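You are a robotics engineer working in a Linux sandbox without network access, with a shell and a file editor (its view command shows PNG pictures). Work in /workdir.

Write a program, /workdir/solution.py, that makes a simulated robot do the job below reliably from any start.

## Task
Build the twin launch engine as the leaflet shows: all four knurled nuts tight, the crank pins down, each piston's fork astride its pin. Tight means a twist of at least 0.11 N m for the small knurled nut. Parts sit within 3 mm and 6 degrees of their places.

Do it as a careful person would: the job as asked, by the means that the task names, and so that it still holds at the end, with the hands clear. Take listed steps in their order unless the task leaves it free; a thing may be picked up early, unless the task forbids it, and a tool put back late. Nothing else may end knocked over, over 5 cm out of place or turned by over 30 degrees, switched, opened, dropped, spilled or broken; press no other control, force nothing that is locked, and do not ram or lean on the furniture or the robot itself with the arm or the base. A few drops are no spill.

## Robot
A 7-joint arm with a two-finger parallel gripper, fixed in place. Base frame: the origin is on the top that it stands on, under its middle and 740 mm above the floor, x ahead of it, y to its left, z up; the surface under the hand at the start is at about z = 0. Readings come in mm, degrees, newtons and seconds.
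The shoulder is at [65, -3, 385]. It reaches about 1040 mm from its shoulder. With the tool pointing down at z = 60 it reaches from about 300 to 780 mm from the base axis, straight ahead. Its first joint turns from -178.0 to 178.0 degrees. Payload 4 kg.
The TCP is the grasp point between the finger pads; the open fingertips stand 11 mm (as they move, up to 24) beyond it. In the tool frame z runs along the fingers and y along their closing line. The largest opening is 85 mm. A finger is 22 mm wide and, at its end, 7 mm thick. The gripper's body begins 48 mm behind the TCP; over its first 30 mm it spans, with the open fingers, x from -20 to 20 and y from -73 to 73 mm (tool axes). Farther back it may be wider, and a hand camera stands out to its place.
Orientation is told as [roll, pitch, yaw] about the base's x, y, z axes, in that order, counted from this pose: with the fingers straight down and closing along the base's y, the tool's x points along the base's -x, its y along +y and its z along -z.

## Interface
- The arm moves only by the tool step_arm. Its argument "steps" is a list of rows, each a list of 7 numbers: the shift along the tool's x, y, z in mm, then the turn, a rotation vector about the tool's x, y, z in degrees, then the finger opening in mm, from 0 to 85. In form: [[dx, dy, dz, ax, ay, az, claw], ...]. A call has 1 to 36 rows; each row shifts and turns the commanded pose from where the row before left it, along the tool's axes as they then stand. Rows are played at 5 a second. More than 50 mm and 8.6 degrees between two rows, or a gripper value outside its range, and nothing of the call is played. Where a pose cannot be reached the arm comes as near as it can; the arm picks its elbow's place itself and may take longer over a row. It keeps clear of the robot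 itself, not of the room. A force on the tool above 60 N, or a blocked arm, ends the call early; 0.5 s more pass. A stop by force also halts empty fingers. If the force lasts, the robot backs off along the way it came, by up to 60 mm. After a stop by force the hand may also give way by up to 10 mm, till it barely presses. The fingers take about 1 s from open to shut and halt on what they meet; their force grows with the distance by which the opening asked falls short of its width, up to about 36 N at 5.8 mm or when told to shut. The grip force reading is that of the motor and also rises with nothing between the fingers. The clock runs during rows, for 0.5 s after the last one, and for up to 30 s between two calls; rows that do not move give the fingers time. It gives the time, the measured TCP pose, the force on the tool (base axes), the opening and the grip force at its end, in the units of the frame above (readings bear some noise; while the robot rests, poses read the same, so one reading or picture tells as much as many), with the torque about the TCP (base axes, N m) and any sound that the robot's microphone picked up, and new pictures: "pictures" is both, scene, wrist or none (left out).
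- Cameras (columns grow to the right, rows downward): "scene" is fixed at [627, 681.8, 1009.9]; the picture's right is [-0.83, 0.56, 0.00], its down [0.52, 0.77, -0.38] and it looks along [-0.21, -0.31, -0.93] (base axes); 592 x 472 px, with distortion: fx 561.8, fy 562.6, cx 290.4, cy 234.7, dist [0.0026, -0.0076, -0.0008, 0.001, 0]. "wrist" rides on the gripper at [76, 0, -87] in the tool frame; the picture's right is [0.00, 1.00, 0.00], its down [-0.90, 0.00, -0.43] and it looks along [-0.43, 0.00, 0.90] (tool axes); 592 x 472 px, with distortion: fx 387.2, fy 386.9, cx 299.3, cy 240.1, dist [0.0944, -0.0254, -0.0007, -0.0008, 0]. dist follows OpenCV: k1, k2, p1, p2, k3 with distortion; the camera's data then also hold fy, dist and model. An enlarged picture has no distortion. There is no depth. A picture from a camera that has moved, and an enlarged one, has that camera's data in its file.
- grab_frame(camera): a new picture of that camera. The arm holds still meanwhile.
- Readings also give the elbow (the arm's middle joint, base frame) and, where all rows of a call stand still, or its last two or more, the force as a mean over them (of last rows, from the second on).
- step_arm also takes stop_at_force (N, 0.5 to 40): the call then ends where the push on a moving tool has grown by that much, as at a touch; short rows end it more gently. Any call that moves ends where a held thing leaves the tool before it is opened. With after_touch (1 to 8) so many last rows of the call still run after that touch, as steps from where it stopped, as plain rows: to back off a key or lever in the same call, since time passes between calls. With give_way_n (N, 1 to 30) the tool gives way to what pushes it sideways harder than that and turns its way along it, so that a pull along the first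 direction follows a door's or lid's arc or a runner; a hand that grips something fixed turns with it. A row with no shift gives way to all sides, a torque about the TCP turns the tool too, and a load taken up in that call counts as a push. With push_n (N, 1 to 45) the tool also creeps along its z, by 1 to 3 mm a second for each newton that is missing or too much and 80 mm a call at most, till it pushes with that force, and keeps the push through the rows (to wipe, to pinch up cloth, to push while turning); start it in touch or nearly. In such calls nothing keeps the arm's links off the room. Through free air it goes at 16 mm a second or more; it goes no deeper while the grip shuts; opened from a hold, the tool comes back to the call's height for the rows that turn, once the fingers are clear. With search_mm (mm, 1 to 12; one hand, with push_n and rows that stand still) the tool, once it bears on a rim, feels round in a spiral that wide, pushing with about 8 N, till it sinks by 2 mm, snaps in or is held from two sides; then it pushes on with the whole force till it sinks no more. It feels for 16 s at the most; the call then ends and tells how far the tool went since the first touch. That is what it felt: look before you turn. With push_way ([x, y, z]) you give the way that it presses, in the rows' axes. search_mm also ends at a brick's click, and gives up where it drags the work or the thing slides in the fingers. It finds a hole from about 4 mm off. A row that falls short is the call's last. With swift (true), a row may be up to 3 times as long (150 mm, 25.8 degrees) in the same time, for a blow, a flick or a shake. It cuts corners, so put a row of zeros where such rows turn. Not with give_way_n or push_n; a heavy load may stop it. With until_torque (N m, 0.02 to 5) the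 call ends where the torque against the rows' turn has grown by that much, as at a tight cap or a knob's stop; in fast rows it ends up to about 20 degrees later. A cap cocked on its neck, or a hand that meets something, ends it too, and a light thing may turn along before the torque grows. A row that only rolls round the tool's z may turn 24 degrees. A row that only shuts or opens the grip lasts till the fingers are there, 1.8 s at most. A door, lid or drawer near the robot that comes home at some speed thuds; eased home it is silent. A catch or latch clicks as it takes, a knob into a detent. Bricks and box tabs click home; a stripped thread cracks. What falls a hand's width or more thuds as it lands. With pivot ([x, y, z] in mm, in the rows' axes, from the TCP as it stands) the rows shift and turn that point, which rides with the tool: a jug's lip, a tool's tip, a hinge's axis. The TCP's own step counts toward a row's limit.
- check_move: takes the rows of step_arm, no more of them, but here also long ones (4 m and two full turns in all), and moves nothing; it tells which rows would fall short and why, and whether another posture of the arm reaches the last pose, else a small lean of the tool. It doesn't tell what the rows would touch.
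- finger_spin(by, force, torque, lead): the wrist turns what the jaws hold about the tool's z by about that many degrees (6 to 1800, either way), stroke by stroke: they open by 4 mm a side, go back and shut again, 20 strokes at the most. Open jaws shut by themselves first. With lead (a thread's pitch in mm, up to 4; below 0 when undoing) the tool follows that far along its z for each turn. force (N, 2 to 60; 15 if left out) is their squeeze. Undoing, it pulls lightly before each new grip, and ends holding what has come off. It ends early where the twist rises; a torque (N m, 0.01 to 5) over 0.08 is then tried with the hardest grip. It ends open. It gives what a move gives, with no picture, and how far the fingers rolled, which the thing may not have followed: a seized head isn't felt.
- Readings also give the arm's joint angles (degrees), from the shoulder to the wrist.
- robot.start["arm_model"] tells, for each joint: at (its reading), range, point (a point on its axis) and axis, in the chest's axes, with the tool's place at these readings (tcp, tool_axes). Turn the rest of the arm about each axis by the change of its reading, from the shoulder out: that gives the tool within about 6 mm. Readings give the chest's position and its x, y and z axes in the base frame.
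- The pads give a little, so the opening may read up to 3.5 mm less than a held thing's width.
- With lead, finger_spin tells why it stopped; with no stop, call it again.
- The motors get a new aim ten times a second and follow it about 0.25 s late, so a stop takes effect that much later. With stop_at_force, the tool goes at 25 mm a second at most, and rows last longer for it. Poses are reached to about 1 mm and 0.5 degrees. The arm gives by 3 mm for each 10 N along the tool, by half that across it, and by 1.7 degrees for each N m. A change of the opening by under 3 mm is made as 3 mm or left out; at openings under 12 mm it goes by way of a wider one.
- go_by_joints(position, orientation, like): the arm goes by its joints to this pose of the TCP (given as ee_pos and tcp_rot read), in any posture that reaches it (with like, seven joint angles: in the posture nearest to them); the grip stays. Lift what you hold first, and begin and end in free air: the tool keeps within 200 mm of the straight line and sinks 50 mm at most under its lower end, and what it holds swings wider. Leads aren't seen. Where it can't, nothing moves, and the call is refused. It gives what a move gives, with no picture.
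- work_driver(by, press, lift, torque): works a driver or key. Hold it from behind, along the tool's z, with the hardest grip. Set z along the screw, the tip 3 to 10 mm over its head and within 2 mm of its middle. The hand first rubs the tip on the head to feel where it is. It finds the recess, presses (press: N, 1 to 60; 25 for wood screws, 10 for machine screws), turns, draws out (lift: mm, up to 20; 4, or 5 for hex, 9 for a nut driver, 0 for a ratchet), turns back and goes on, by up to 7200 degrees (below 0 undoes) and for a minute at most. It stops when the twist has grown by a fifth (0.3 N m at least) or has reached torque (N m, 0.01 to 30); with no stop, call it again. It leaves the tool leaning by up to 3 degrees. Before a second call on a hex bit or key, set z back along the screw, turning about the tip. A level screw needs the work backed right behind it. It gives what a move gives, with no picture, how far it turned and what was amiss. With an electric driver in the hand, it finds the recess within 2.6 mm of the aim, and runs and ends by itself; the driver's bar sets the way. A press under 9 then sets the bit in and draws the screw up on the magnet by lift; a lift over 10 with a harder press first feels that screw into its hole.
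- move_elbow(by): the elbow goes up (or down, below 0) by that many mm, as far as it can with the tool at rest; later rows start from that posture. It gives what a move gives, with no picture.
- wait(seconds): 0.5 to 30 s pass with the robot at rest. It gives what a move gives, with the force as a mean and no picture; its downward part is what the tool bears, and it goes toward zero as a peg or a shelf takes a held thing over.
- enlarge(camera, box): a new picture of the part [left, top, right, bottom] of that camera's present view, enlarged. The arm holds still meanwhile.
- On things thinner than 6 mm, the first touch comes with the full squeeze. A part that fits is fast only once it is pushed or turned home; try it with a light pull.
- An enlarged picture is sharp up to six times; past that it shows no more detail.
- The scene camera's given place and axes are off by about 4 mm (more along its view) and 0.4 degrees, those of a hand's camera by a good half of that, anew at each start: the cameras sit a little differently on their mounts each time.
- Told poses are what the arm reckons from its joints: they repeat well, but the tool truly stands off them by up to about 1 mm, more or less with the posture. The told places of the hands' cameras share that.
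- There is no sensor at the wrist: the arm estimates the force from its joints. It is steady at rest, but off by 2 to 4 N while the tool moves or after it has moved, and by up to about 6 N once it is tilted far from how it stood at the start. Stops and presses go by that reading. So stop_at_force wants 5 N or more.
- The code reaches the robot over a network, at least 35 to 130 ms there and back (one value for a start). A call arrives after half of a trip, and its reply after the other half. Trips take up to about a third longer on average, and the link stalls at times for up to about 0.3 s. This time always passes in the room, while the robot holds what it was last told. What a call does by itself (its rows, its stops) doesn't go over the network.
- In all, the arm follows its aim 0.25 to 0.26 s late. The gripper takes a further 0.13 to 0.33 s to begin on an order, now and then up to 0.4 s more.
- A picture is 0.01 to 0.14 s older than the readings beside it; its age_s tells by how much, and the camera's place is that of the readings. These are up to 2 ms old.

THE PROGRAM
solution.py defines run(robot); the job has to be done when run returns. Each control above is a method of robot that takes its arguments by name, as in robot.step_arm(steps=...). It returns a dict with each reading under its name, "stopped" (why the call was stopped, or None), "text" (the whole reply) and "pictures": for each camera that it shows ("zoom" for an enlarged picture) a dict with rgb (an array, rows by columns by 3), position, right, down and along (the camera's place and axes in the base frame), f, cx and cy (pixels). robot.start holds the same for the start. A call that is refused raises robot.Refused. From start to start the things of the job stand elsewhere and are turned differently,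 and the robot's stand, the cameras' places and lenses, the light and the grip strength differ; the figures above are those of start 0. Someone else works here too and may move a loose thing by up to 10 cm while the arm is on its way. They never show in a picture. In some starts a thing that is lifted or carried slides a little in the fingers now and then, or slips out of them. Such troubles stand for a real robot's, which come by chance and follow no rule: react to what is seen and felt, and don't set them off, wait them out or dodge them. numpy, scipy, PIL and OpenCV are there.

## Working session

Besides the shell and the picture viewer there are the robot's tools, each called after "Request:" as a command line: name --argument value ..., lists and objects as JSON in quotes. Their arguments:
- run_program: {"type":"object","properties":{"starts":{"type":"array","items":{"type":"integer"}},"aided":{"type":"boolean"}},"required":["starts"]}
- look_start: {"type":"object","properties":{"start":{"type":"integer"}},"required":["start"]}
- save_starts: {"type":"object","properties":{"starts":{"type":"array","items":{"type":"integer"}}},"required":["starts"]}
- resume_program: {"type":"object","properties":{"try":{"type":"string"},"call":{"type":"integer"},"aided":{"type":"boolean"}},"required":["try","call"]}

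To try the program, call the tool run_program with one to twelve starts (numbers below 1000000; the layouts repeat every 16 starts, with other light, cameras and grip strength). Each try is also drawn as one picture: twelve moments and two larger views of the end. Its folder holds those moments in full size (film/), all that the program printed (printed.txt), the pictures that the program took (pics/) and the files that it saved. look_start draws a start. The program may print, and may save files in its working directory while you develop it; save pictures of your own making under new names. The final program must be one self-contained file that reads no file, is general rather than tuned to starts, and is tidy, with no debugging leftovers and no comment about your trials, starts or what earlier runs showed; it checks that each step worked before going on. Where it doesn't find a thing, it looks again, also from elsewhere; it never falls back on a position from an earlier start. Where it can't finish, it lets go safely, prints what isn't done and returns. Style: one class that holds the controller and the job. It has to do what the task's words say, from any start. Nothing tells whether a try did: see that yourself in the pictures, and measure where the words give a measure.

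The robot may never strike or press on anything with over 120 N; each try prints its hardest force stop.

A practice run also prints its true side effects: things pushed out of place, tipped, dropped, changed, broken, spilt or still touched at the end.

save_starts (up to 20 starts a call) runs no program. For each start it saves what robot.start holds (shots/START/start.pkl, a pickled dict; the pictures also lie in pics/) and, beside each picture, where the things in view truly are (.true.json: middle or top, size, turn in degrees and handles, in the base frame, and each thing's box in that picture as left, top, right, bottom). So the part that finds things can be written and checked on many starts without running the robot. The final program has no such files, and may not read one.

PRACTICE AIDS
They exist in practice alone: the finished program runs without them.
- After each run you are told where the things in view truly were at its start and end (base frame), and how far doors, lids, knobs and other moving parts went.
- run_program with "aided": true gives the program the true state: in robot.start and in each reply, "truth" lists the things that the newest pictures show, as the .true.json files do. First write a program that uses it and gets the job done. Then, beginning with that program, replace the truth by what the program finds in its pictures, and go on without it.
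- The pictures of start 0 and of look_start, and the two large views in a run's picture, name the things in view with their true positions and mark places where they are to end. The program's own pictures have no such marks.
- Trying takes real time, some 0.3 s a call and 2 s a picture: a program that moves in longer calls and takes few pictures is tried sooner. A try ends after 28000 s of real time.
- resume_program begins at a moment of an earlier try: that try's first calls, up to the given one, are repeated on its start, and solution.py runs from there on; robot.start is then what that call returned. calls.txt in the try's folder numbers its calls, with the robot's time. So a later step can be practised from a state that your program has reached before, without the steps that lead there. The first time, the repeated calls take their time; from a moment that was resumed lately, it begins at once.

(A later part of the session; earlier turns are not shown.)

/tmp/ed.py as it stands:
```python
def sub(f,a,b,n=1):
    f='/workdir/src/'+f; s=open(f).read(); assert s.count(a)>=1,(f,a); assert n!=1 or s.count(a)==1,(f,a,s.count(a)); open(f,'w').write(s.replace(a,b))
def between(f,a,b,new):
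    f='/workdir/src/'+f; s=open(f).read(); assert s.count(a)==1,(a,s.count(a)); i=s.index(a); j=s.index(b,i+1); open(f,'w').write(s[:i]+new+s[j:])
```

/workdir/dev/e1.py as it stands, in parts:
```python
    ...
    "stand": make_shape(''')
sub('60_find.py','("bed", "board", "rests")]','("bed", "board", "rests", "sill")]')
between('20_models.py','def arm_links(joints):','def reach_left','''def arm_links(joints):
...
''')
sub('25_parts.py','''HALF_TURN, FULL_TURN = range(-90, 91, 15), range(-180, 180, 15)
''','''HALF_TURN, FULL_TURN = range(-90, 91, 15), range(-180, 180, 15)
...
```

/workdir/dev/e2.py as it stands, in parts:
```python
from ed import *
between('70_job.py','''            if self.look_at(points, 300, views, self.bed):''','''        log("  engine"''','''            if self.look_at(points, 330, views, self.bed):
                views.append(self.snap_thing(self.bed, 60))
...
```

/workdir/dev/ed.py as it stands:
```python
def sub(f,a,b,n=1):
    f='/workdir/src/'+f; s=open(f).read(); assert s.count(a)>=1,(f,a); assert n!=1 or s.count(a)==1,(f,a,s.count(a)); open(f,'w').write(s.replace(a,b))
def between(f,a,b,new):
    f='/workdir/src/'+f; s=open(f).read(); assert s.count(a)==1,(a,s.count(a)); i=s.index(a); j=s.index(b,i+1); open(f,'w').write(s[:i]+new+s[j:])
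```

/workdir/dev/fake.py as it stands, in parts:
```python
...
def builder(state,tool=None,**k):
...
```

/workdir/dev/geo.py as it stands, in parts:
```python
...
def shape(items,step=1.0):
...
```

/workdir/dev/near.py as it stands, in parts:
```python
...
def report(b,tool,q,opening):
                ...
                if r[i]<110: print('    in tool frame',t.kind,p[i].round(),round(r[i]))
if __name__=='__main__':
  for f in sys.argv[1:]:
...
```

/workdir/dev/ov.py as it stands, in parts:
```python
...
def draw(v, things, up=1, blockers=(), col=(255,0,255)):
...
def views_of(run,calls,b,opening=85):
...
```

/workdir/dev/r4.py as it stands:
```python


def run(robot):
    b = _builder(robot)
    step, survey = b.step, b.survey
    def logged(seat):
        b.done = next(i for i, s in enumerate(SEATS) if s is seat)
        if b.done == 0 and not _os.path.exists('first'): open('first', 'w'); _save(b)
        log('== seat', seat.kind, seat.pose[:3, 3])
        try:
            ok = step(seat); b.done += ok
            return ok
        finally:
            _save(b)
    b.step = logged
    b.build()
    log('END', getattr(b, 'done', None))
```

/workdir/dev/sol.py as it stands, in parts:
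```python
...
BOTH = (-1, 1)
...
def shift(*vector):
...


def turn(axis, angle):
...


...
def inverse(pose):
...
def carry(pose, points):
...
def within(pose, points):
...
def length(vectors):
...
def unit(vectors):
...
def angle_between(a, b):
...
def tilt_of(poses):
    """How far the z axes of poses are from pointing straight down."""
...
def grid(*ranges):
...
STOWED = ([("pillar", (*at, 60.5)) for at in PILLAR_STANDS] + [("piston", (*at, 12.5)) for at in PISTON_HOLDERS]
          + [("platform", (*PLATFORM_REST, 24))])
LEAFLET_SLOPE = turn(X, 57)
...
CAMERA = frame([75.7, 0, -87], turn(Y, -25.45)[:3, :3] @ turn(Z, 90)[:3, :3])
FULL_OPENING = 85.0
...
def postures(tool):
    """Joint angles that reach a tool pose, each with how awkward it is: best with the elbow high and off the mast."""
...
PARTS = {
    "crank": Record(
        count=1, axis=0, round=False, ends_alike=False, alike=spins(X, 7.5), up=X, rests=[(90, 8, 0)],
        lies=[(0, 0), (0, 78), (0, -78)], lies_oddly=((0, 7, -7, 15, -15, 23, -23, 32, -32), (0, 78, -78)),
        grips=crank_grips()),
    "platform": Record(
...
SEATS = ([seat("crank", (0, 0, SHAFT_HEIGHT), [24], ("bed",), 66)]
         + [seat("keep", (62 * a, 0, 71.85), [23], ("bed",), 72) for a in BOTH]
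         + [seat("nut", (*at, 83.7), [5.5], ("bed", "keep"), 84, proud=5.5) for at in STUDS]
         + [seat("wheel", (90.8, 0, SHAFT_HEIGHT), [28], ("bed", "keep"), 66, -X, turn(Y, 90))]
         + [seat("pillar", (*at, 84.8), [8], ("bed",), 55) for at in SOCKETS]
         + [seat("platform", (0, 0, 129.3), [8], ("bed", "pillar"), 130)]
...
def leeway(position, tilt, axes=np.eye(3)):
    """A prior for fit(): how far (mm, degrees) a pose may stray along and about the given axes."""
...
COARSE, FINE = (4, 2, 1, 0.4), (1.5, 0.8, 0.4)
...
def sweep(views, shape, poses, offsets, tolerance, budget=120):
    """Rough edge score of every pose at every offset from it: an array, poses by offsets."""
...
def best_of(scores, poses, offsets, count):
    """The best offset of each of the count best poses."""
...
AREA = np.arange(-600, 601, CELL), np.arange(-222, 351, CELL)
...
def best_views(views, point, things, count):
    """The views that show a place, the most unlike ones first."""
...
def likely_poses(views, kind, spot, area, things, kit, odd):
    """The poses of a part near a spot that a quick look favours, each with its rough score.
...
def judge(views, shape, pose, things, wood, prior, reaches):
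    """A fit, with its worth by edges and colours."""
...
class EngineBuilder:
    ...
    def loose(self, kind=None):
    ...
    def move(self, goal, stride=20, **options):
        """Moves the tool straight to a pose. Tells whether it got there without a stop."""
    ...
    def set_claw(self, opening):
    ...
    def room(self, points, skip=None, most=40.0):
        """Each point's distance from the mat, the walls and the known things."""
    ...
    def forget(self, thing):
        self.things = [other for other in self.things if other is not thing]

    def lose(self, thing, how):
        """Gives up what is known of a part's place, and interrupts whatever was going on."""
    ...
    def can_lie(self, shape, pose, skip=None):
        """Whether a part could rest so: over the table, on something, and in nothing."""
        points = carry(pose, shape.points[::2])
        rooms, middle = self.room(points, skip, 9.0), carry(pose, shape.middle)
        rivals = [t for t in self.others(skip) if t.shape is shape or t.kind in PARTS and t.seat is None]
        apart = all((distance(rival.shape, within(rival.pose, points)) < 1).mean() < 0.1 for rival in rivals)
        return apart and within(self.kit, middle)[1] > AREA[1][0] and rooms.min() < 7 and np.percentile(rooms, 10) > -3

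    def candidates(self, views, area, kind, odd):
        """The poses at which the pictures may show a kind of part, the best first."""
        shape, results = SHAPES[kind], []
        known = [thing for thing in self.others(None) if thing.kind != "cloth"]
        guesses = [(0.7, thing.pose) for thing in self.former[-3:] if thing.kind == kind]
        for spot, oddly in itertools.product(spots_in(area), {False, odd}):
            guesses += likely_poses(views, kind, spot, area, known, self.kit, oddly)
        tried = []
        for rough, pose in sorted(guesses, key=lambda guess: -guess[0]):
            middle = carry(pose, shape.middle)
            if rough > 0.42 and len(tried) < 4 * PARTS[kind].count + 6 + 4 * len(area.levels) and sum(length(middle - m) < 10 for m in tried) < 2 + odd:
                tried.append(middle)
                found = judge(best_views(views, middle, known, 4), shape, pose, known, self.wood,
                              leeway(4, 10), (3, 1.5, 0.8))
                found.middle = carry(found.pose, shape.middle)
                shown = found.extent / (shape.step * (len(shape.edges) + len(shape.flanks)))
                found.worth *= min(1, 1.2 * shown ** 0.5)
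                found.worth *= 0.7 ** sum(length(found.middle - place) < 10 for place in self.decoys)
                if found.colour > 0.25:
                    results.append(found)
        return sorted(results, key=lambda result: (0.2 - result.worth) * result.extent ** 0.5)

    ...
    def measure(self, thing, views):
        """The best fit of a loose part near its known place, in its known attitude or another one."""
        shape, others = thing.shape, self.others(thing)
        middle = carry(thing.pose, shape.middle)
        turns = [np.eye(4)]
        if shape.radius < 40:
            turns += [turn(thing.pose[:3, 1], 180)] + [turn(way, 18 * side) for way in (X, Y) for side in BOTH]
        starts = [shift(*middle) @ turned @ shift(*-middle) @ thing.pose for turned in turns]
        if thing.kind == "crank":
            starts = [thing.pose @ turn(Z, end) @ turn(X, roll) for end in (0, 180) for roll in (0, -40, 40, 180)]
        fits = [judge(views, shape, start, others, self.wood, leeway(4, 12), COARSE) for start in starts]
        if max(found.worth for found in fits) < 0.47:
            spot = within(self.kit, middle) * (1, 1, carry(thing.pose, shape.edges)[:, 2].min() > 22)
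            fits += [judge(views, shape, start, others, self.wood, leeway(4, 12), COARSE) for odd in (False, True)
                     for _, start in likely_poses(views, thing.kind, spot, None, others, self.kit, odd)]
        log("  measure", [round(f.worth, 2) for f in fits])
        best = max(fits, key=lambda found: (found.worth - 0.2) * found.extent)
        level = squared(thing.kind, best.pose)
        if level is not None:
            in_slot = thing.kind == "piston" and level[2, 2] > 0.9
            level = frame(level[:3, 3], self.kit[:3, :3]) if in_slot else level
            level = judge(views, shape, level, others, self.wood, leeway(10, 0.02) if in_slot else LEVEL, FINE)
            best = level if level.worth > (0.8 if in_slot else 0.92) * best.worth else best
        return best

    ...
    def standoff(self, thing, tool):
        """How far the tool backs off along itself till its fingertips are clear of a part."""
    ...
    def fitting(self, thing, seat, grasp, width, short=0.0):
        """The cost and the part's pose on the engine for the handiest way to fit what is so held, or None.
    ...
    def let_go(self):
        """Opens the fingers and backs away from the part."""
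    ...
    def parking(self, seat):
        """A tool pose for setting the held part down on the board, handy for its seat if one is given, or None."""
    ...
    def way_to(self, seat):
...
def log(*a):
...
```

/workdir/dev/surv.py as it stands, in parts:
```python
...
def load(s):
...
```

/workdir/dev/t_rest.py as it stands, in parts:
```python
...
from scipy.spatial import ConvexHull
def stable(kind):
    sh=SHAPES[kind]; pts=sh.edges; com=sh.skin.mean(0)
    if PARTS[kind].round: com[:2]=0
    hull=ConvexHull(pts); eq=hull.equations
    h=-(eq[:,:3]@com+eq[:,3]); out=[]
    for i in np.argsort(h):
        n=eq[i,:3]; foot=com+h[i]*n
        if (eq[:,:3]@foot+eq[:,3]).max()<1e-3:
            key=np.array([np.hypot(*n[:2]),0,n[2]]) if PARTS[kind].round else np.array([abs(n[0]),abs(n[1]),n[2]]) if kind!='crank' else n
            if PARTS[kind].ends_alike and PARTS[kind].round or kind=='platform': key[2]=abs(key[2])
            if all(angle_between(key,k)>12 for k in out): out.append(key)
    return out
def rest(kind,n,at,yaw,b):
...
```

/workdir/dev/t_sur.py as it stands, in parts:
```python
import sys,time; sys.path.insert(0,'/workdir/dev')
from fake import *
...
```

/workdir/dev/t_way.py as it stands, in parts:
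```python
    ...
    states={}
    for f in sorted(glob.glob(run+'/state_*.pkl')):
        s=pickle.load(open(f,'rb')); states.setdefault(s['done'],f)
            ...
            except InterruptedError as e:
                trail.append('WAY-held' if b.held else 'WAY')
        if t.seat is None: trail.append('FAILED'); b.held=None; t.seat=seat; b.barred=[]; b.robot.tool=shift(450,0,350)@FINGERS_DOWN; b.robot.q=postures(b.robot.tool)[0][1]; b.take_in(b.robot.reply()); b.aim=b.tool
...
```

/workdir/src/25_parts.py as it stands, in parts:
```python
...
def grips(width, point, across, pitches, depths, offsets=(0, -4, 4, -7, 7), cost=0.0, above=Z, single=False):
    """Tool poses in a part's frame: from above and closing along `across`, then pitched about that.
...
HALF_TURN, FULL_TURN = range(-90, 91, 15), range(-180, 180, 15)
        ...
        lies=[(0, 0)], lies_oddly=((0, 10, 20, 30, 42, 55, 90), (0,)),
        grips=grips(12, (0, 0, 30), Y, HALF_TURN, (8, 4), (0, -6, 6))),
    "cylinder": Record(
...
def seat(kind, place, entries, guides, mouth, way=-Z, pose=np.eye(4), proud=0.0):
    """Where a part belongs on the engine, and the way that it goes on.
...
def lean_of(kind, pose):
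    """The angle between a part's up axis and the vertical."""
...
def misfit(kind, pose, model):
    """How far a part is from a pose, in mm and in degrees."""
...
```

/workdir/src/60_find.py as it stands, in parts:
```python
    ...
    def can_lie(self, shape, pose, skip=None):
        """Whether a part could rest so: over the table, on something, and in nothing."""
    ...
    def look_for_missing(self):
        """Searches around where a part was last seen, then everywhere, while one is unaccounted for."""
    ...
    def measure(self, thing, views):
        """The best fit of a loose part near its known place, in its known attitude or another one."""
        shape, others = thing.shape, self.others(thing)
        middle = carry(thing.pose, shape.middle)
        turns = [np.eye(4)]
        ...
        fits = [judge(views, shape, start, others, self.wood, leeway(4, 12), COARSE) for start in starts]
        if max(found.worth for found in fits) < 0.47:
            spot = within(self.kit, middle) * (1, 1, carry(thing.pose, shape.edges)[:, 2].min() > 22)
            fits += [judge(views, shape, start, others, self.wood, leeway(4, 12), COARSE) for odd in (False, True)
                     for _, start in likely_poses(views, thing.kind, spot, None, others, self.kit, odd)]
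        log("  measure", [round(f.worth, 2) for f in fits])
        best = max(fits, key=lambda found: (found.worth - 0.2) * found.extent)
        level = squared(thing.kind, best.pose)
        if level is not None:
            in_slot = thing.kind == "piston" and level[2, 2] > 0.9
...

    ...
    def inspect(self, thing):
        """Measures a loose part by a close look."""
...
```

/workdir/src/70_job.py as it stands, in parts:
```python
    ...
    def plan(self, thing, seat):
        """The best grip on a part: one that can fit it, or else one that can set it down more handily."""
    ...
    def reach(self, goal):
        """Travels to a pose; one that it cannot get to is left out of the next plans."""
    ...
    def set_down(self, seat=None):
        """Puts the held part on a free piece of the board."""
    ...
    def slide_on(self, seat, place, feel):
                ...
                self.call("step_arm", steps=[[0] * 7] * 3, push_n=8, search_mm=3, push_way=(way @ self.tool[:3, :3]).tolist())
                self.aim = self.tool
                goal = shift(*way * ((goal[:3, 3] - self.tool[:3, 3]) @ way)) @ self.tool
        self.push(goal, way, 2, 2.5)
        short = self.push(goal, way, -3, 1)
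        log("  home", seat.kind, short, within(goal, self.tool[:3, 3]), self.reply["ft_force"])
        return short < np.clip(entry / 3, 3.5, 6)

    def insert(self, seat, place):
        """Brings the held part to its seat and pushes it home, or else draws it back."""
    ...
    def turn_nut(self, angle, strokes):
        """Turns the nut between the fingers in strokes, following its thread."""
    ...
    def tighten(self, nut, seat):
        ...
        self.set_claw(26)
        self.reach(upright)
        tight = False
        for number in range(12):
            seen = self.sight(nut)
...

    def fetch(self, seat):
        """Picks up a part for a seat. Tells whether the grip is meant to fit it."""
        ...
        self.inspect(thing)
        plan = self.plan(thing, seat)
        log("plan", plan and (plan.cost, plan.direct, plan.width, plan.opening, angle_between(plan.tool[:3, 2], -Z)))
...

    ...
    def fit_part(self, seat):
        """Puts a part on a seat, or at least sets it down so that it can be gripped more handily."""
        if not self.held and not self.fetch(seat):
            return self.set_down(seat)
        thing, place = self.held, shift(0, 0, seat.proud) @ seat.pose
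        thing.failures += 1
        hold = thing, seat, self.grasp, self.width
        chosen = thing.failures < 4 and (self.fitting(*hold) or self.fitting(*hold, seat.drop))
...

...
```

```bash
cd /workdir; cat src/35_search.py
```

```text
# ---------------------------------------------------------------- searching

CELL = 2.0
AREA = np.arange(-600, 601, CELL), np.arange(-222, 351, CELL)
GROUND, ENGINE_LEVELS = (18,), (36, 52, 68, 84, 140, 184)


def colours_at(view, points):
    """The picture's colours at points in space, and which of the points are in it."""
    pixels = project(view, points)
    at = np.clip(np.round(pixels), 0, view.size - 1).astype(int)
    return view.rgb[at[..., 1], at[..., 0]].astype(np.float32) + 4, inside(view, pixels)


def find_leaflet(views, kit):
    """The leaflet's pose: the one with paper just inside its border and the green mat outside."""
    borders = [carry(LEAFLET_SLOPE, np.vstack([grid(spread(200, 25), [-gap], [0]),
                                               grid([-213 - gap, 213 + gap], np.arange(10, 200, 20), [0])]))
               for gap in (8, -8)]
    best = np.array([0, 220, 0])
    for reach, step in (((180, 90, 36), (9, 6, 2)), ((10, 8, 3), (2, 2, 0.5))):
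        trials = best + grid(*[np.arange(-r, r + 0.1, s) for r, s in zip(reach, step)])
        axes = Rotation.from_euler("z", trials[:, 2:], degrees=True).as_matrix().transpose(0, 2, 1)
        outer, inner = (carry(kit, border @ axes + trials[:, None] * (1, 1, 0)) for border in borders)
        score = 0
        for view in views:
            (outside, shown), (paper, also) = colours_at(view, outer), colours_at(view, inner)
            contrast = np.log(paper / outside)
            greener = np.minimum(contrast[..., 0] - contrast[..., 1], contrast[..., 0] / 2)
            score += (np.clip(greener / 0.1, -1, 1) * (shown & also)).sum(1)
        best = trials[score >= score.max() - 1].mean(0)
    return kit @ shift(*best[:2], 0) @ turn(Z, best[2])


def wood_colour(views, kit):
    points = carry(kit, grid(np.arange(-350, 351, 10), np.arange(-180, -60, 10), [BOARD_TOP]))
    return np.median(np.vstack([colours[shown] for colours, shown in (colours_at(v, points) for v in views)]), 0)


def tints(colours, wood):
    """How much yellower and how much redder than the board's wood the colours are."""
    red, green, blue = np.moveaxis(np.log(colours / wood), -1, 0)
    return green - blue, red - green


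def colour_match(views, shape, pose, blockers, wood):
    """How well the pictures bear out the colours of a shape at a pose, from 0 to 1."""
    looks = {"brass": lambda yellow, red: np.minimum(yellow / 0.25, 3 - red / 0.2),
             "red": lambda yellow, red: red / 0.4,
             "stave": lambda yellow, red: red / 0.2,
             "steel": lambda yellow, red: np.minimum(2 - yellow / 0.2, 3 - np.abs(red) / 0.15)}
    agreed = {colour: [] for colour in looks}
    for view in views:
        points, eye = carry(pose, shape.skin), within(pose, view.pose[:3, 3])
        colours, shown = colours_at(view, points)
        shown &= (shape.normals @ unit(eye) > 0.25) & (colours[:, 1] < 255)
        shown &= ~hidden(shape, shape.skin, eye) & ~blocked(view, points, blockers)
        for colour, look in looks.items():
            agreed[colour] += list(np.clip(look(*tints(colours[shown & (shape.colours == colour)], wood)), 0, 1))
    return min([np.mean(values) for values in agreed.values() if len(values) > 12], default=0.5)


def loose_edges(view, things):
    """The picture's strong edges that belong to none of the known things, and where these hide it."""
    edges = np.uint8(length(view.tensor) > max(0.5, 5 * view.noise) ** 2)
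    cover = np.zeros_like(edges)
    for thing in [*things, *view.blockers]:
        scale = min(pixels_per_mm(view, carry(thing.pose, thing.shape.middle)), view.f / view.pose[2, 3] * 1.3)
        solids = thing.shape.solids
        if thing.kind in ("board", "bed"):
            solids = [solid for solid in solids if solid.colour == "label"]
            for pixel in project(view, seen_edges(view, thing.shape, thing.pose, ())[0]).astype(int):
                cv2.circle(edges, pixel, int(2.5 * scale + 1), 0, -1)
        for solid in solids:
            points = carry(thing.pose, solid_edges(solid, solid.half[:2].max() / 3)[0])
            points = points[within(view.pose, points)[:, 2] > 10]
            if len(points):
                hull = cv2.convexHull(np.clip(project(view, points), -9000, 9000).astype(np.int32))
                margin = 8 if thing.kind in ("hand", "leaflet", "stand") else 2.2
                cv2.polylines(cover, [hull], True, 1, int(2 * margin * scale) + 1)
                cv2.fillConvexPoly(cover, hull, 1)
    return edges * (1 - cover), cover


def chart(views, things, kit, wood, levels):
    """Maps of the work area at some heights: unexplained edges that all views show, and what none shows.

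    The lowest one also shows the cloth.
    """
    cells = carry(kit, grid(levels, *AREA)[:, [1, 2, 0]])
    least, total, yellow, seen = np.ones(len(cells)), *np.zeros((3, len(cells)))
    for view in views:
        pixels = project(view, cells)
        shown = np.flatnonzero(inside(view, pixels))
        if len(shown):
            edges, cover = loose_edges(view, things)
            column, row = pixels[shown].astype(int).T
            blur = 3.5 * pixels_per_mm(view, cells[shown].mean(0))
            density, covered = (cv2.GaussianBlur(np.float32(layer), (0, 0), blur)[row, column]
                                for layer in (edges, cover))
            shown, density = shown[covered < 0.4], density[covered < 0.4] * blur / 8
            least[shown] = np.minimum(least[shown], density)
            total[shown] += density
            yellow[shown] += tints(colours_at(view, cells[shown] - 12 * Z)[0], wood)[0]
            seen[shown] += 1
    least, total, yellow, seen = (layer.reshape(len(levels), len(AREA[0]), -1) for layer in (least, total, yellow, seen))
    busy = np.sqrt(least * total / np.maximum(seen, 1))
    labels, _ = ndimage.label(ndimage.binary_opening(yellow[0] > 0.3 * seen[0], np.ones((7, 7))))
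    cloth = (labels > 0) & (np.bincount(labels.ravel())[labels] * CELL ** 2 > 5000)
    busy[:, ndimage.binary_dilation(ndimage.binary_fill_holes(cloth), iterations=3)] = 0
    busy -= ndimage.grey_opening(busy, (1, int(220 / CELL), 1))
    return Record(levels=np.array(levels), busy=busy, unseen=seen == 0, cloth=cloth)


def cell_of(points):
    return tuple(np.clip(np.round((points[..., k] - AREA[k][0]) / CELL), 0, len(AREA[k]) - 1).astype(int)
                 for k in (0, 1))


def spots_in(area):
    """The places, in the kit's frame, where the maps show something: on the ground (z = 0) or the engine."""
    spots = np.zeros((0, 3))
    for height, busy in zip((0, *area.levels[1:]), area.busy):
        smooth, cells = ndimage.gaussian_filter(busy, 2.5).ravel(), grid(*AREA, [height])
        possible = (np.abs(cells[:, :2]) < (140, 90)).all(1) | (height == 0)
        for number in sorted(np.flatnonzero(possible & (smooth > 0.075)), key=lambda n: -smooth[n]):
            if (length((spots - cells[number]) * (1, 1, 2)) > 21).all():
                spots = np.vstack([spots, cells[number]])
    return spots


@lru_cache(None)
def attitudes(kind, odd):
    """How a part may lie, plainly or also oddly: poses with its middle over the origin and its foot at 0."""
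    part, shape = PARTS[kind], SHAPES[kind]
    lengthwise = frame((0, 0, 0), np.roll(np.eye(3), -part.axis, 0)) if part.axis != 1 else turn(Z, -90)
    poses = []
    for pitch, roll in itertools.product(*part.lies_oddly) if odd else part.lies:
        span = 180 if part.ends_alike and pitch == 0 and roll % 180 == 0 else 360
        reach = shape.radius * (np.cos(np.radians(pitch)) if part.round else 1)
        for yaw in np.linspace(0, span, int(np.radians(span) * reach / 4.5) + 1, endpoint=False):
            pose = turn(Z, yaw) @ turn(Y, -pitch) @ turn(X, roll) @ lengthwise @ shift(*-shape.middle)
            poses.append(shift(0, 0, -carry(pose, shape.edges)[:, 2].min()) @ pose)
    return np.array(poses)


def best_views(views, point, things, count):
    """The views that show a place, the most unlike ones first."""
    around = point + grid([-12, 12], [-12, 12], [0])
    rated = [(view, (inside(view, project(view, around), 12) & ~blocked(view, around, things)).mean())
             for view in views if inside(view, project(view, point))]
    chosen = []
    while rated and len(chosen) < count:
        ways = [unit(view.pose[:3, 3] - point) for view in chosen]
        worth = [share * min([length(unit(view.pose[:3, 3] - point) - way) + 0.05 for way in ways] + [0.5])
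                 for view, share in rated]
        chosen.append(rated.pop(int(np.argmax(worth)))[0])
    return chosen


def covers(area, kind, poses, places):
    """Which poses of a part, at which places, lie on what the maps show."""
    shape, strides = SHAPES[kind], (len(AREA[1]), 1)
    marks = shape.edges[np.argsort(shape.edges[:, PARTS[kind].axis], kind="stable")]
    marks = 0.2 * shape.middle + 0.8 * marks[np.linspace(0, len(marks) - 1, 14).astype(int)]
    marks = marks @ poses[:, :3, :3].transpose(0, 2, 1) + poses[:, None, :3, 3]
    level = np.abs(marks[..., 2:] + (places[0, 2] or BOARD_TOP) - area.levels).argmin(-1)
    at = (level * area.cloth.size + np.round(marks[..., :2] / CELL).astype(int) @ strides
          + np.dot(strides, cell_of(places))[:, None, None])
    filled = np.minimum(area.busy.take(at, mode="clip").astype(np.float32) / 0.06, 1)
    return (filled.mean(2) > 0.45) & (np.maximum(filled, area.unseen.take(at, mode="clip")).mean(2) > 0.82)


def likely_poses(views, kind, spot, area, things, kit, odd):
    """The poses of a part near a spot that a quick look favours, each with its rough score.

    The part lies on the ground there, or has its middle at the spot's height if that is above 0.
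    """
    shape, poses = SHAPES[kind], attitudes(kind, odd)
    if spot[2]:
        poses, levels = np.array([shift(*-carry(pose, shape.middle)) @ pose for pose in poses]), (-5, 0, 5)
    else:
        ground = height_under(things, carry(kit, spot + grid([-20, 0, 20], [-20, 0, 20], [0])))
        levels = np.linspace(ground.min(), ground.max(), 1 + int((np.ptp(ground) + 3) / (6 if odd else 12)))
    cells = grid(*[np.arange(-21, 22, 3.0 if shape.radius > 20 else 2.0)] * 2, [0])
    cells = cells[length(cells) < (22 if area else 10)]
    fits = covers(area, kind, poses, spot + cells) if area else np.ones((len(cells), len(poses)), bool)
    if not fits.any():
        return []
    offsets = np.vstack([cells[fits.any(1)] + level * Z for level in levels]) @ kit[:3, :3].T
    poses = kit @ shift(*spot) @ poses[fits.any(0)]
    views = best_views(views, carry(kit, spot if spot[2] else spot + 20 * Z), things, 3)
    scores = sweep(views, shape, poses, offsets, 1.6, 50)
    return list(zip(np.sort(scores.max(1))[::-1], best_of(scores, poses, offsets, 3 if area else 5)))


def height_under(things, points):
    """The height of the board, bed or mat at the points."""
    heights = np.zeros(len(points))
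    for thing in things:
        for solid in thing.shape.solids[:2] if thing.kind in ("board", "bed") else ():
            local = within(thing.pose @ solid.pose, points)
            over = (np.abs(local[:, :2]) < solid.half[:2]).all(1)
            heights[over] = np.maximum(heights[over], solid.pose[2, 3] + solid.half[2])
    return heights


def judge(views, shape, pose, things, wood, prior, reaches):
    """A fit, with its worth by edges and colours."""
    found = fit(views, shape, pose, things, prior, reaches)
    found.colour = colour_match(views, shape, found.pose, things, wood)
    found.worth = found.score * min(1.0, 0.45 + found.colour)
    return found
```

```bash
cd /workdir/dev; export OMP_NUM_THREADS=1 OPENBLAS_NUM_THREADS=1; cat > /tmp/e3.py <<'E'
import sys; sys.path.insert(0,'/workdir/dev')
from ed import *
sub('25_parts.py','grips(12, (0, 0, 30), Y, HALF_TURN, (8, 4), (0, -6, 6))','grips(12, (0, 0, 30), Y, HALF_TURN, (8, 4, 1.5), (0, -6, 6))')
sub('70_job.py','''        self.reach(upright)
        tight = False
''','''        self.reach(upright)
        tight, unwound = False, self.joints[6]
''')
sub('70_job.py','''                self.aim = self.tool
                if tight:
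                    self.turn_nut(72, 2)
''','''                self.aim = self.tool
                if tight:
                    self.turn_nut(72, 2)
                else:
                    self.move(self.aim @ turn(Z, (self.joints[6] - unwound) / 2))
''')
between('70_job.py','    def fetch(self, seat):','        plan = self.plan(thing, seat)','''    def pick_out(self, seat):
        """A loose part for a seat, looked for if need be, and measured."""
        if not self.loose(seat.kind) or self.last_seen is not None:
            self.look_for_missing()
        if not self.loose(seat.kind):
            raise InterruptedError(f"no {seat.kind} was found")
        thing = min(self.loose(seat.kind), key=lambda t: (t.failures, length(t.pose[:3, 3] - self.kit[:3, 3])))
        self.set_claw(FULL_OPENING)
        self.inspect(thing)
        return thing

    def fetch(self, thing, seat):
        """Picks up a part for a seat. Tells whether the grip is meant to fit it."""
''')
sub('70_job.py','''        if not self.held and not self.fetch(seat):
            return self.set_down(seat)
        thing, place = self.held, shift(0, 0, seat.proud) @ seat.pose
        thing.failures += 1
''','''        thing, place = self.held or self.pick_out(seat), shift(0, 0, seat.proud) @ seat.pose
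        if not self.held:
            off, askew = misfit(seat.kind, thing.pose, self.bed.pose @ seat.pose)
            if off < 2 + seat.proud and askew < 5:
                thing.seat = seat
                return None
            if not self.fetch(thing, seat):
                return self.set_down(seat)
        thing.failures += 1
''')
sub('60_find.py','''        if max(found.worth for found in fits) < 0.47:
            spot = within(self.kit, middle) * (1, 1, carry(thing.pose, shape.edges)[:, 2].min() > 22)
            fits += [judge(views, shape, start, others, self.wood, leeway(4, 12), COARSE) for odd in (False, True)
                     for _, start in likely_poses(views, thing.kind, spot, None, others, self.kit, odd)]
''','''        if max(found.worth for found in fits) < 0.47:
            spot = within(self.kit, middle) * (1, 1, carry(thing.pose, shape.edges)[:, 2].min() > 22)
            offsets = grid(*[np.arange(-20, 21, 2)] * 2, [0])
            starts = best_of(sweep(views, shape, [thing.pose], offsets, 1.6), [thing.pose], offsets, 1) + [
                start for odd in (False, True)
                for _, start in likely_poses(views, thing.kind, spot, None, others, self.kit, odd)]
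            fits += [judge(views, shape, start, others, self.wood, leeway(4, 12), COARSE) for start in starts]
''')
E
python /tmp/e3.py; cd ..; dev/build.sh dev/r4.py; cd dev
cat > t95.py <<'E'
from fake import *
run='../runs/055_start95'
b=builder(run+'/state_0724.pkl')
for t in b.loose('pillar'): print(within(b.kit,t.pose[:3,3]))
t=min(b.loose('pillar'),key=lambda t:length(within(b.kit,t.pose[:3,3])-(-203,-93,60)))
vs=views_of(run,range(725,735),b)
r=b.measure(t,vs); print(within(b.kit,r.pose[:3,3]),r.worth,lean_of('pillar',r.pose),b.can_lie(t.shape,r.pose,t))
ims=[draw(v,[thing('pillar',r.pose),thing('rests',b.kit)]) for v in vs]
ims+=[draw(v,[thing('rests',b.kit)]) for v in views_of(run,[698,703],b)]
cv2.imwrite('/tmp/a.png',np.vstack([np.hstack(ims[:2]),np.hstack(ims[2:])])[...,::-1])
E
python t95.py
```

```text
[-203.   -93.    60.5]
[-361.17 -221.65   12.65]
  measure (0.07 0.23 0.15 0.18 0.08 0.15 0.12 0.15 0.13 0.14 0.15 0.13)
[-217.77  -94.53   60.51] 0.21008063156737553 0.0004888120688784161 True
```

View /tmp/a.png

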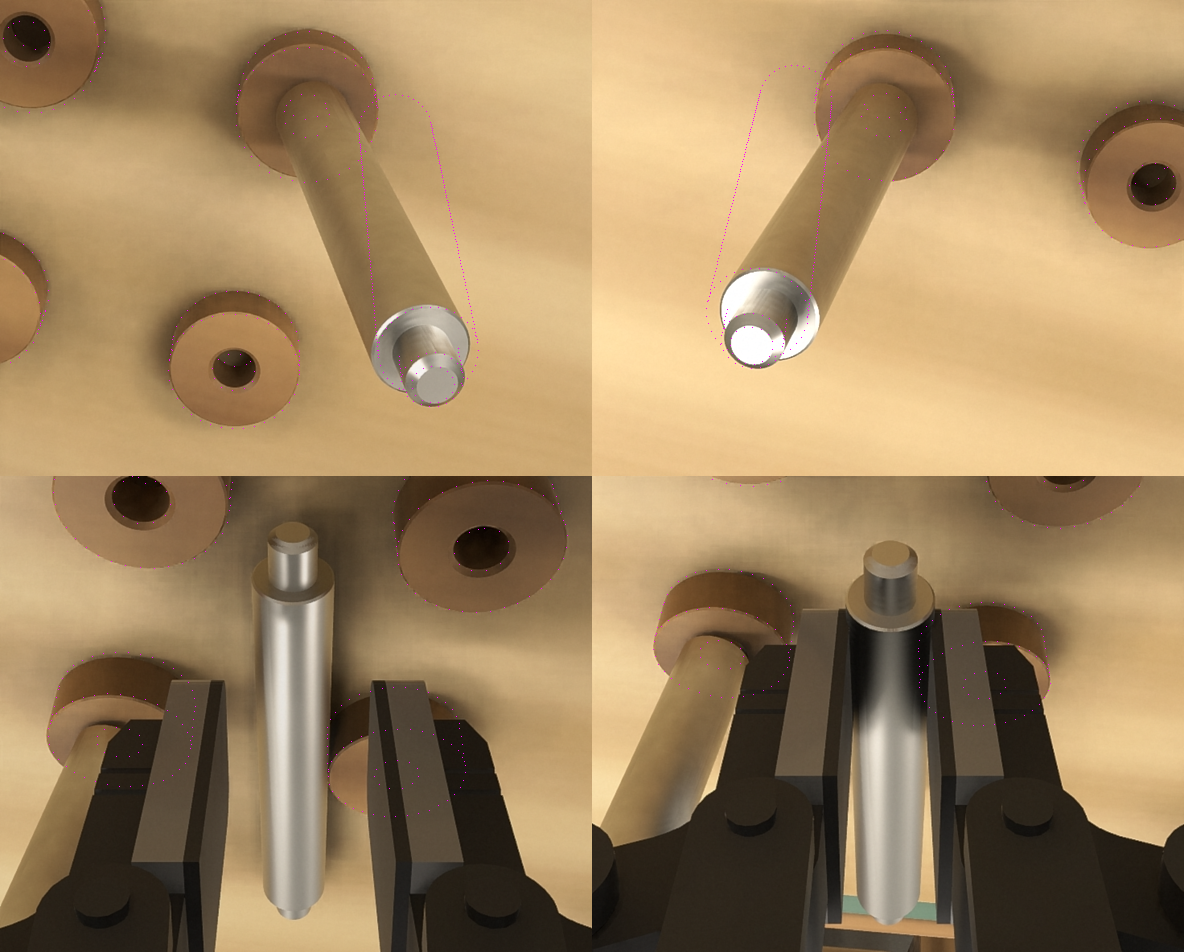

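```bash
cd /workdir/dev; export OMP_NUM_THREADS=1 OPENBLAS_NUM_THREADS=1; cat > t95b.py <<'E'
from fake import *
from near import report
run='../runs/055_start95'
b=builder(run+'/state_0666.pkl')
t=min(b.loose('pillar'),key=lambda t:length(within(b.kit,t.pose[:3,3])-(-203,-93,60)))
def lean(vs):
    foot=carry(t.pose,[0,0,-44]); poses=[shift(*foot)@turn(w,1)@shift(*-foot)@t.pose for w in grid(np.arange(-12,13,2.),np.arange(-12,13,2.),[0])]; off=np.zeros((1,3))
    r=max((judge(vs,t.shape,p,[],b.wood,leeway(1,3),COARSE) for p in best_of(sweep(vs,t.shape,poses,off,1.6),poses,off,3)),key=lambda r:r.worth)
    return within(b.kit,r.pose[:3,3]).round(1),round(lean_of('pillar',r.pose),1),round(r.worth,2),round(r.extent)
for calls,o in ((range(667,684),85),(range(684,693),85),([698],19),([703],12)):
    vs=views_of(run,calls,b,o); print(list(calls)[0],lean(best_views(vs,t.pose[:3,3],[],3) or vs))
for c,o in ((698,19),(703,12)):
    v=views_of(run,[c],b,o)[0]; report(b,v.tool,postures(v.tool)[0][1],o)
v=views_of(run,[703],b,12)[0]; tool=shift(0,0,-22)@v.tool; report(b,tool,postures(tool)[0][1],19)
E
python t95b.py; sed -n 693,708p ../runs/055_start95/calls.txt | awk '{printf "%s %s %s; ", $1,$2,$4}'
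```

```text
667 (array([-210. ,  -94.2,   60.4]), np.float64(9.6), np.float64(0.57), 421)
684 (array([-210.6,  -94.1,   60.7]), np.float64(9.7), np.float64(0.55), 210)
698 (array([-201.5,  -83.5,   59. ]), np.float64(19.3), np.float64(0.52), 28)
703 (array([-208.7,  -88. ,   60.3]), np.float64(12.3), np.float64(0.48), 47)
tcp [-179.  -59.   63.] tilt 15 x [-0.17  0.95 -0.26] z [ 0.04 -0.26 -0.97] q [-16.  57.  -0.  87. -26.  34. -87.] armroom 30
    (np.float64(11.0), 'pillar', [-20.0, -23.0, -20.0], [-203.0, -93.0, 60.0])
    (np.float64(15.7), 'rests', [11.0, 15.0, 24.0], [0.0, 0.0, 0.0])
    (np.float64(25.0), 'board', [11.0, 15.0, 24.0], [0.0, 0.0, 0.0])
    (np.float64(47.4), 'bed', [-1.0, 22.0, 15.0], [0.0, 0.0, 0.0])
tcp [-178.  -64.   61.] tilt 15 x [-0.17  0.95 -0.26] z [ 0.04 -0.25 -0.97] q [-16.  57.   0.  86. -26.  34. -88.] armroom 30
    (np.float64(7.9), 'pillar', [-19.0, -20.0, -19.0], [-203.0, -93.0, 60.0])
    (np.float64(15.7), 'rests', [11.0, 11.0, 24.0], [0.0, 0.0, 0.0])
    (np.float64(22.9), 'board', [11.0, 11.0, 24.0], [0.0, 0.0, 0.0])
    (np.float64(49.0), 'bed', [2.0, 19.0, 15.0], [0.0, 0.0, 0.0])
tcp [-179.  -64.   39.] tilt 15 x [-0.17  0.95 -0.26] z [ 0.04 -0.25 -0.97] q [-16.  60.  -0.  86. -27.  32. -86.] armroom 30
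    (np.float64(1.0), 'board', [11.0, 15.0, 24.0], [0.0, 0.0, 0.0])
    (np.float64(2.2), 'rests', [11.0, 17.0, 15.0], [0.0, 0.0, 0.0])
    (np.float64(5.9), 'pillar', [-20.0, -23.0, -20.0], [-203.0, -93.0, 60.0])
    (np.float64(41.1), 'bed', [8.0, 37.0, -18.0], [0.0, 0.0, 0.0])
    in tool frame pillar [-39. -28. -60.] 48
693 1645.9 step_arm; 694 1647.0 step_arm; 695 1648.8 go_by_joints; 696 1652.9 step_arm; 697 1654.0 wait; 698 1654.2 enlarge; 699 1655.8 step_arm; 700 1657.5 step_arm; 701 1659.7 step_arm; 702 1660.8 wait; 703 1661.0 enlarge; 704 1663.6 step_arm; 705 1671.0 go_by_joints; 706 1678.3 go_by_joints; 707 1681.9 step_arm; 708 1683.0 wait; 
```

```bash
cd /workdir/dev; export OMP_NUM_THREADS=1 OPENBLAS_NUM_THREADS=1; cat > /tmp/e4.py <<'E'
import sys; sys.path.insert(0,'/workdir/dev')
from ed import *
between('60_find.py','''            offsets = grid(*[np.arange(-20, 21, 2)] * 2, [0])''','        log("  measure"','''            guesses = nudged_poses(views, thing, others)
            for odd in (False, True):
                guesses += likely_poses(views, thing.kind, spot, None, others, self.kit, odd)
            fits += [judge(views, shape, start, others, self.wood, leeway(4, 12), COARSE) for _, start in guesses]
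''')
sub('35_search.py','''def height_under(''','''def nudged_poses(views, thing, things):
    """Likewise for a part that may have been shifted a little, or left leaning in its holder."""
    middle = carry(thing.pose, thing.shape.middle)
    foot = np.r_[middle[:2], carry(thing.pose, thing.shape.edges)[:, 2].min()]
    leans = range(-12, 13, 3) if middle[2] - foot[2] > 40 else [0]
    poses = [shift(*foot) @ turn(way, 1) @ shift(*-foot) @ thing.pose for way in grid(leans, leans, [0])]
    offsets = grid(*[np.arange(-20, 21, 2)] * 2, [0])
    scores = sweep(best_views(views, middle, things, 3), thing.shape, poses, offsets, 1.6, 50)
    return list(zip(np.sort(scores.max(1))[::-1], best_of(scores, poses, offsets, 3)))


def height_under(''')
sub('60_find.py','''        guesses = [(0.7, thing.pose) for thing in self.former[-3:] if thing.kind == kind]
''','''        guesses = []
        for thing in [thing for thing in self.former if thing.kind == kind][-3:]:
            guesses += [(0.7, thing.pose), *nudged_poses(views, thing, known)]
''')
sub('60_find.py','''        self.things = [other for other in self.things if other is not thing]
''','''        self.things = [other for other in self.things if other is not thing]
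        self.former.append(thing)
''')
sub('60_find.py','''        return apart and within(self.kit, middle)[1] > AREA[1][0] and rooms.min() < 7 and np.percentile(rooms, 10) > -3
''','''        return apart and within(self.kit, middle)[1] > AREA[1][0] and rooms.min() < 7 and np.percentile(rooms, 10) > -3
''')
E
python /tmp/e4.py; cd ..; dev/build.sh dev/r4.py; cd dev; python t95.py
cat > t_drop.py <<'E'
import sys,time,glob
from fake import *
import sol
from scipy.spatial import ConvexHull
sol.log=lambda *a:None
src=open('t_rest.py').read(); exec(src[src.index('def stable'):src.index("run='../runs")])
STABLE={k:stable(k) for k in PARTS}
def settle(b,t):
    kind=t.kind; dn=-t.pose[2,:3]; cands=[]
    for m in STABLE[kind]:
        if PARTS[kind].round:
            for s in ((1,-1) if PARTS[kind].ends_alike else (1,)): cands.append(np.r_[unit(dn[:2]+1e-9)*m[0],m[2]*s])
        elif kind=='crank': cands.append(m)
        else: cands+=[m*(a,c,s) for a in BOTH for c in BOTH for s in ((1,-1) if kind=='platform' else (1,))]
    m=min(cands,key=lambda m:angle_between(m,dn)); mid=t.shape.middle
    t.pose=t.pose@shift(*mid)@turn(unit(np.cross(m,dn)),angle_between(m,dn))@shift(*-mid)
    t.pose[2,3]+=12-carry(t.pose,t.shape.edges)[:,2].min()
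def chain(b,t,seat,rng):
    b.snap_thing=lambda thing,m=0: Record(pose=b.tool@CAMERA)
    b.grip_holds=lambda: True
    def claw(o): b.claw=b.robot.o=b.opening=float(min(o,85))
    b.set_claw=claw; trail=[]
    for attempt in range(6):
        try:
            if not b.held:
                claw(85)
                plan=b.plan(t,seat)
                if plan is None: trail.append('NOPLAN'); break
                claw(plan.opening); b.reach(plan.tool@shift(0,0,-b.standoff(t,plan.tool))); b.move(plan.tool)
                claw(plan.width); b.held,b.grasp,b.width=t,shift(*rng.normal(0,(.7,0,.7)))@inverse(plan.tool)@t.pose,plan.width
                b.move(shift(0,0,22)@b.aim); direct=plan.direct; trail.append('pick%.0f'%tilt_of(plan.tool))
            ch=direct and (b.fitting(t,seat,b.grasp,b.width) or b.fitting(t,seat,b.grasp,b.width,seat.drop))
            if not ch:
                tool=b.parking(seat)
                if tool is None: trail.append('NOPARK'); break
                b.reach(shift(0,0,25)@tool); b.move(tool); b.let_go(); settle(b,t); trail.append('park' if not direct else 'PARK'); continue
            way=b.way_to(seat); b.reach(shift(*-way*(seat.entries[0]+12))@b.bed.pose@ch[1]@inverse(b.grasp)); trail.append('fit%.0f'%tilt_of(b.tool))
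            return ' '.join(trail)
        except InterruptedError as e:
            trail.append('WAY-held' if b.held else 'WAY')
    return ' '.join(trail)+' FAILED'
if __name__=='__main__':
  seed=int(sys.argv[1]); seats=[int(x) for x in sys.argv[2].split(',')]
  for run in sys.argv[3:]:
    states={}
    for f in sorted(glob.glob(run+'/state_*.pkl')):
        s=pickle.load(open(f,'rb')); states.setdefault(s['done'],f)
    out=[]; t0=time.time()
    for i in seats:
        if i not in states: continue
        rng=np.random.default_rng([seed,i,int(run.split('start')[1])])
        b=builder(states[i]); seat=SEATS[i]; kind=seat.kind
        if not b.loose(kind): continue
        t=min(b.loose(kind), key=lambda t:length(t.pose[:3, 3] - b.kit[:3, 3])); home=within(b.kit,t.pose[:3,3])[:2]
        rests=[n for n in STABLE[kind] if not (kind=='pillar' and n[2]>.5)]
        for _ in range(200):
            at=home*rng.uniform(0,1.1)+rng.normal(0,50,2); n=rests[rng.integers(len(rests))]
            p=rest(kind,n,(*at,12 if abs(at[0])<370 and -190<at[1]<120 else 0),rng.uniform(0,360),b)
            if at[1]>-210 and b.room(carry(p,t.shape.points)+2*Z,t).min()>1: t.pose=p; break
        out.append(f'{i}{kind[:3]}{at.round().astype(int).tolist()}l{lean_of(kind,t.pose):.0f}: '+chain(b,t,seat,rng))
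    print('L%d'%(int(run.split('start')[1])%16),'%.0fs'%(time.time()-t0),' | '.join(out),flush=True)
E
cat > layouts.sh <<'E'
A="../runs/052_start80 ../runs/055_start97 ../runs/055_start82 ../runs/055_start83 ../runs/052_start84 ../runs/052_start85 ../runs/055_start86 ../runs/052_start87"
B="../runs/052_start88 ../runs/052_start89 ../runs/055_start90 ../runs/052_start91 ../runs/052_start92 ../runs/052_start77 ../runs/052_start78 ../runs/052_start79"
E
. layouts.sh; (timeout 500 python t_drop.py 0 9,11 $A > /tmp/w1.txt 2>&1 &) ; timeout 500 python t_drop.py 0 9,11 $B > /tmp/w2.txt 2>&1; sleep 20; cat /tmp/w1.txt /tmp/w2.txt
```

```text
[-203.   -93.    60.5]
[-361.17 -221.65   12.65]
  measure (0.07 0.61 0.62 0.61 0.15 0.18 0.08 0.15 0.12 0.15 0.13 0.14 0.15 0.13)
[-210.08  -93.8    61.22] 0.6156674241382522 9.524354443916675 True
L0 48s 9pil[-189, -9]l90: pick15 fit75 | 11pil[-137, -70]l90: NOPLAN FAILED
L1 78s 9pil[-89, -120]l90: pick0 park pick30 fit60 | 11pil[-259, -166]l90: pick30 fit60
L2 80s 9pil[-142, -112]l90: pick15 fit75 | 11pil[-55, 113]l90: pick15 park pick30 fit60
L3 86s 9pil[-132, -141]l90: pick0 park pick30 fit60 | 11pil[-196, 23]l90: pick15 fit75
L4 26s 9pil[-124, -165]l90: pick15 fit75 | 11pil[-233, -55]l90: pick30 fit60
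L5 29s 9pil[-106, -80]l90: pick30 fit60 | 11pil[-154, 9]l90: pick30 fit60
L6 28s 9pil[-98, -173]l90: pick15 fit75 | 11pil[-147, -118]l90: pick30 fit60
L7 90s 9pil[-127, -170]l90: pick30 fit60 | 11pil[-131, -22]l90: pick15 park pick30 fit60
L8 109s 9pil[-168, -65]l90: pick0 park pick30 fit60 | 11pil[-96, -115]l90: pick0 park pick30 fit60
L9 28s 9pil[-10, -134]l90: pick30 fit60 | 11pil[-84, -100]l90: pick30 fit60
L10 29s 9pil[-188, -175]l90: pick47 fit75 | 11pil[-176, -41]l90: pick30 fit60
L11 76s 9pil[-139, -116]l90: pick0 park pick30 fit60 | 11pil[-332, -124]l90: pick30 fit60
L12 27s 9pil[-87, 111]l90: pick30 fit60 | 11pil[-337, -85]l90: pick30 fit60
L13 132s 9pil[-175, -152]l90: pick0 park pick15 fit75 | 11pil[-84, -101]l90: pick0 park pick30 fit60
L14 28s 9pil[-129, -131]l90: pick15 fit75 | 11pil[-232, -150]l90: pick30 fit60
L15 67s 9pil[-107, -132]l90: pick0 park pick30 fit60 | 11pil[-246, -23]l90: pick15 fit75
```

```bash
cd /workdir/dev; export OMP_NUM_THREADS=1 OPENBLAS_NUM_THREADS=1; cat > t_np.py <<'E'
from t_drop import *
import matplotlib
E
cat > t_np.py <<'E'
from t_drop import *
def states_of(run):
    states={}
    for f in sorted(glob.glob(run+'/state_*.pkl')):
        s=pickle.load(open(f,'rb')); states.setdefault(s['done'],f)
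    return states
def dropped(run,i,seed):
    rng=np.random.default_rng([seed,i,int(run.split('start')[1])])
    b=builder(states_of(run)[i]); seat=SEATS[i]; kind=seat.kind
    t=min(b.loose(kind), key=lambda t:length(t.pose[:3, 3] - b.kit[:3, 3])); home=within(b.kit,t.pose[:3,3])[:2]
    rests=[n for n in STABLE[kind] if not (kind=='pillar' and n[2]>.5)]
    for _ in range(200):
        at=home*rng.uniform(0,1.1)+rng.normal(0,50,2); n=rests[rng.integers(len(rests))]
        p=rest(kind,n,(*at,12 if abs(at[0])<370 and -190<at[1]<120 else 0),rng.uniform(0,360),b)
        if at[1]>-210 and b.room(carry(p,t.shape.points)+2*Z,t).min()>1: t.pose=p; break
    return b,t,seat,rng
def plot(b,t,half=130,S=2.2):
    im=np.full((int(2*half*S),int(2*half*S),3),255,np.uint8); c=within(b.kit,carry(t.pose,t.shape.middle))
    for o in b.things:
        p=within(b.kit,carry(o.pose,o.shape.points)); p=p[np.argsort(p[:,2])]
        if o.kind=='board': p=within(b.kit,carry(o.pose,o.shape.edges))
        for x,y,z in p:
            v=int(np.clip(220-z*1.6,0,255)); cv2.circle(im,(int((x-c[0]+half)*S),int((half-(y-c[1]))*S)),1,(255,0,0) if o is t else (v,v,v),-1)
    return im
if __name__=='__main__':
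    ims=[]
    for a in sys.argv[1:]:
        run,i,seed=a.split(':'); b,t,seat,rng=dropped('../runs/'+run,int(i),int(seed)); ims.append(plot(b,t))
    cv2.imwrite('/tmp/a.png',np.hstack(ims)[...,::-1])
E
python t_np.py 052_start80:11:0
```

```text
(no output)
```

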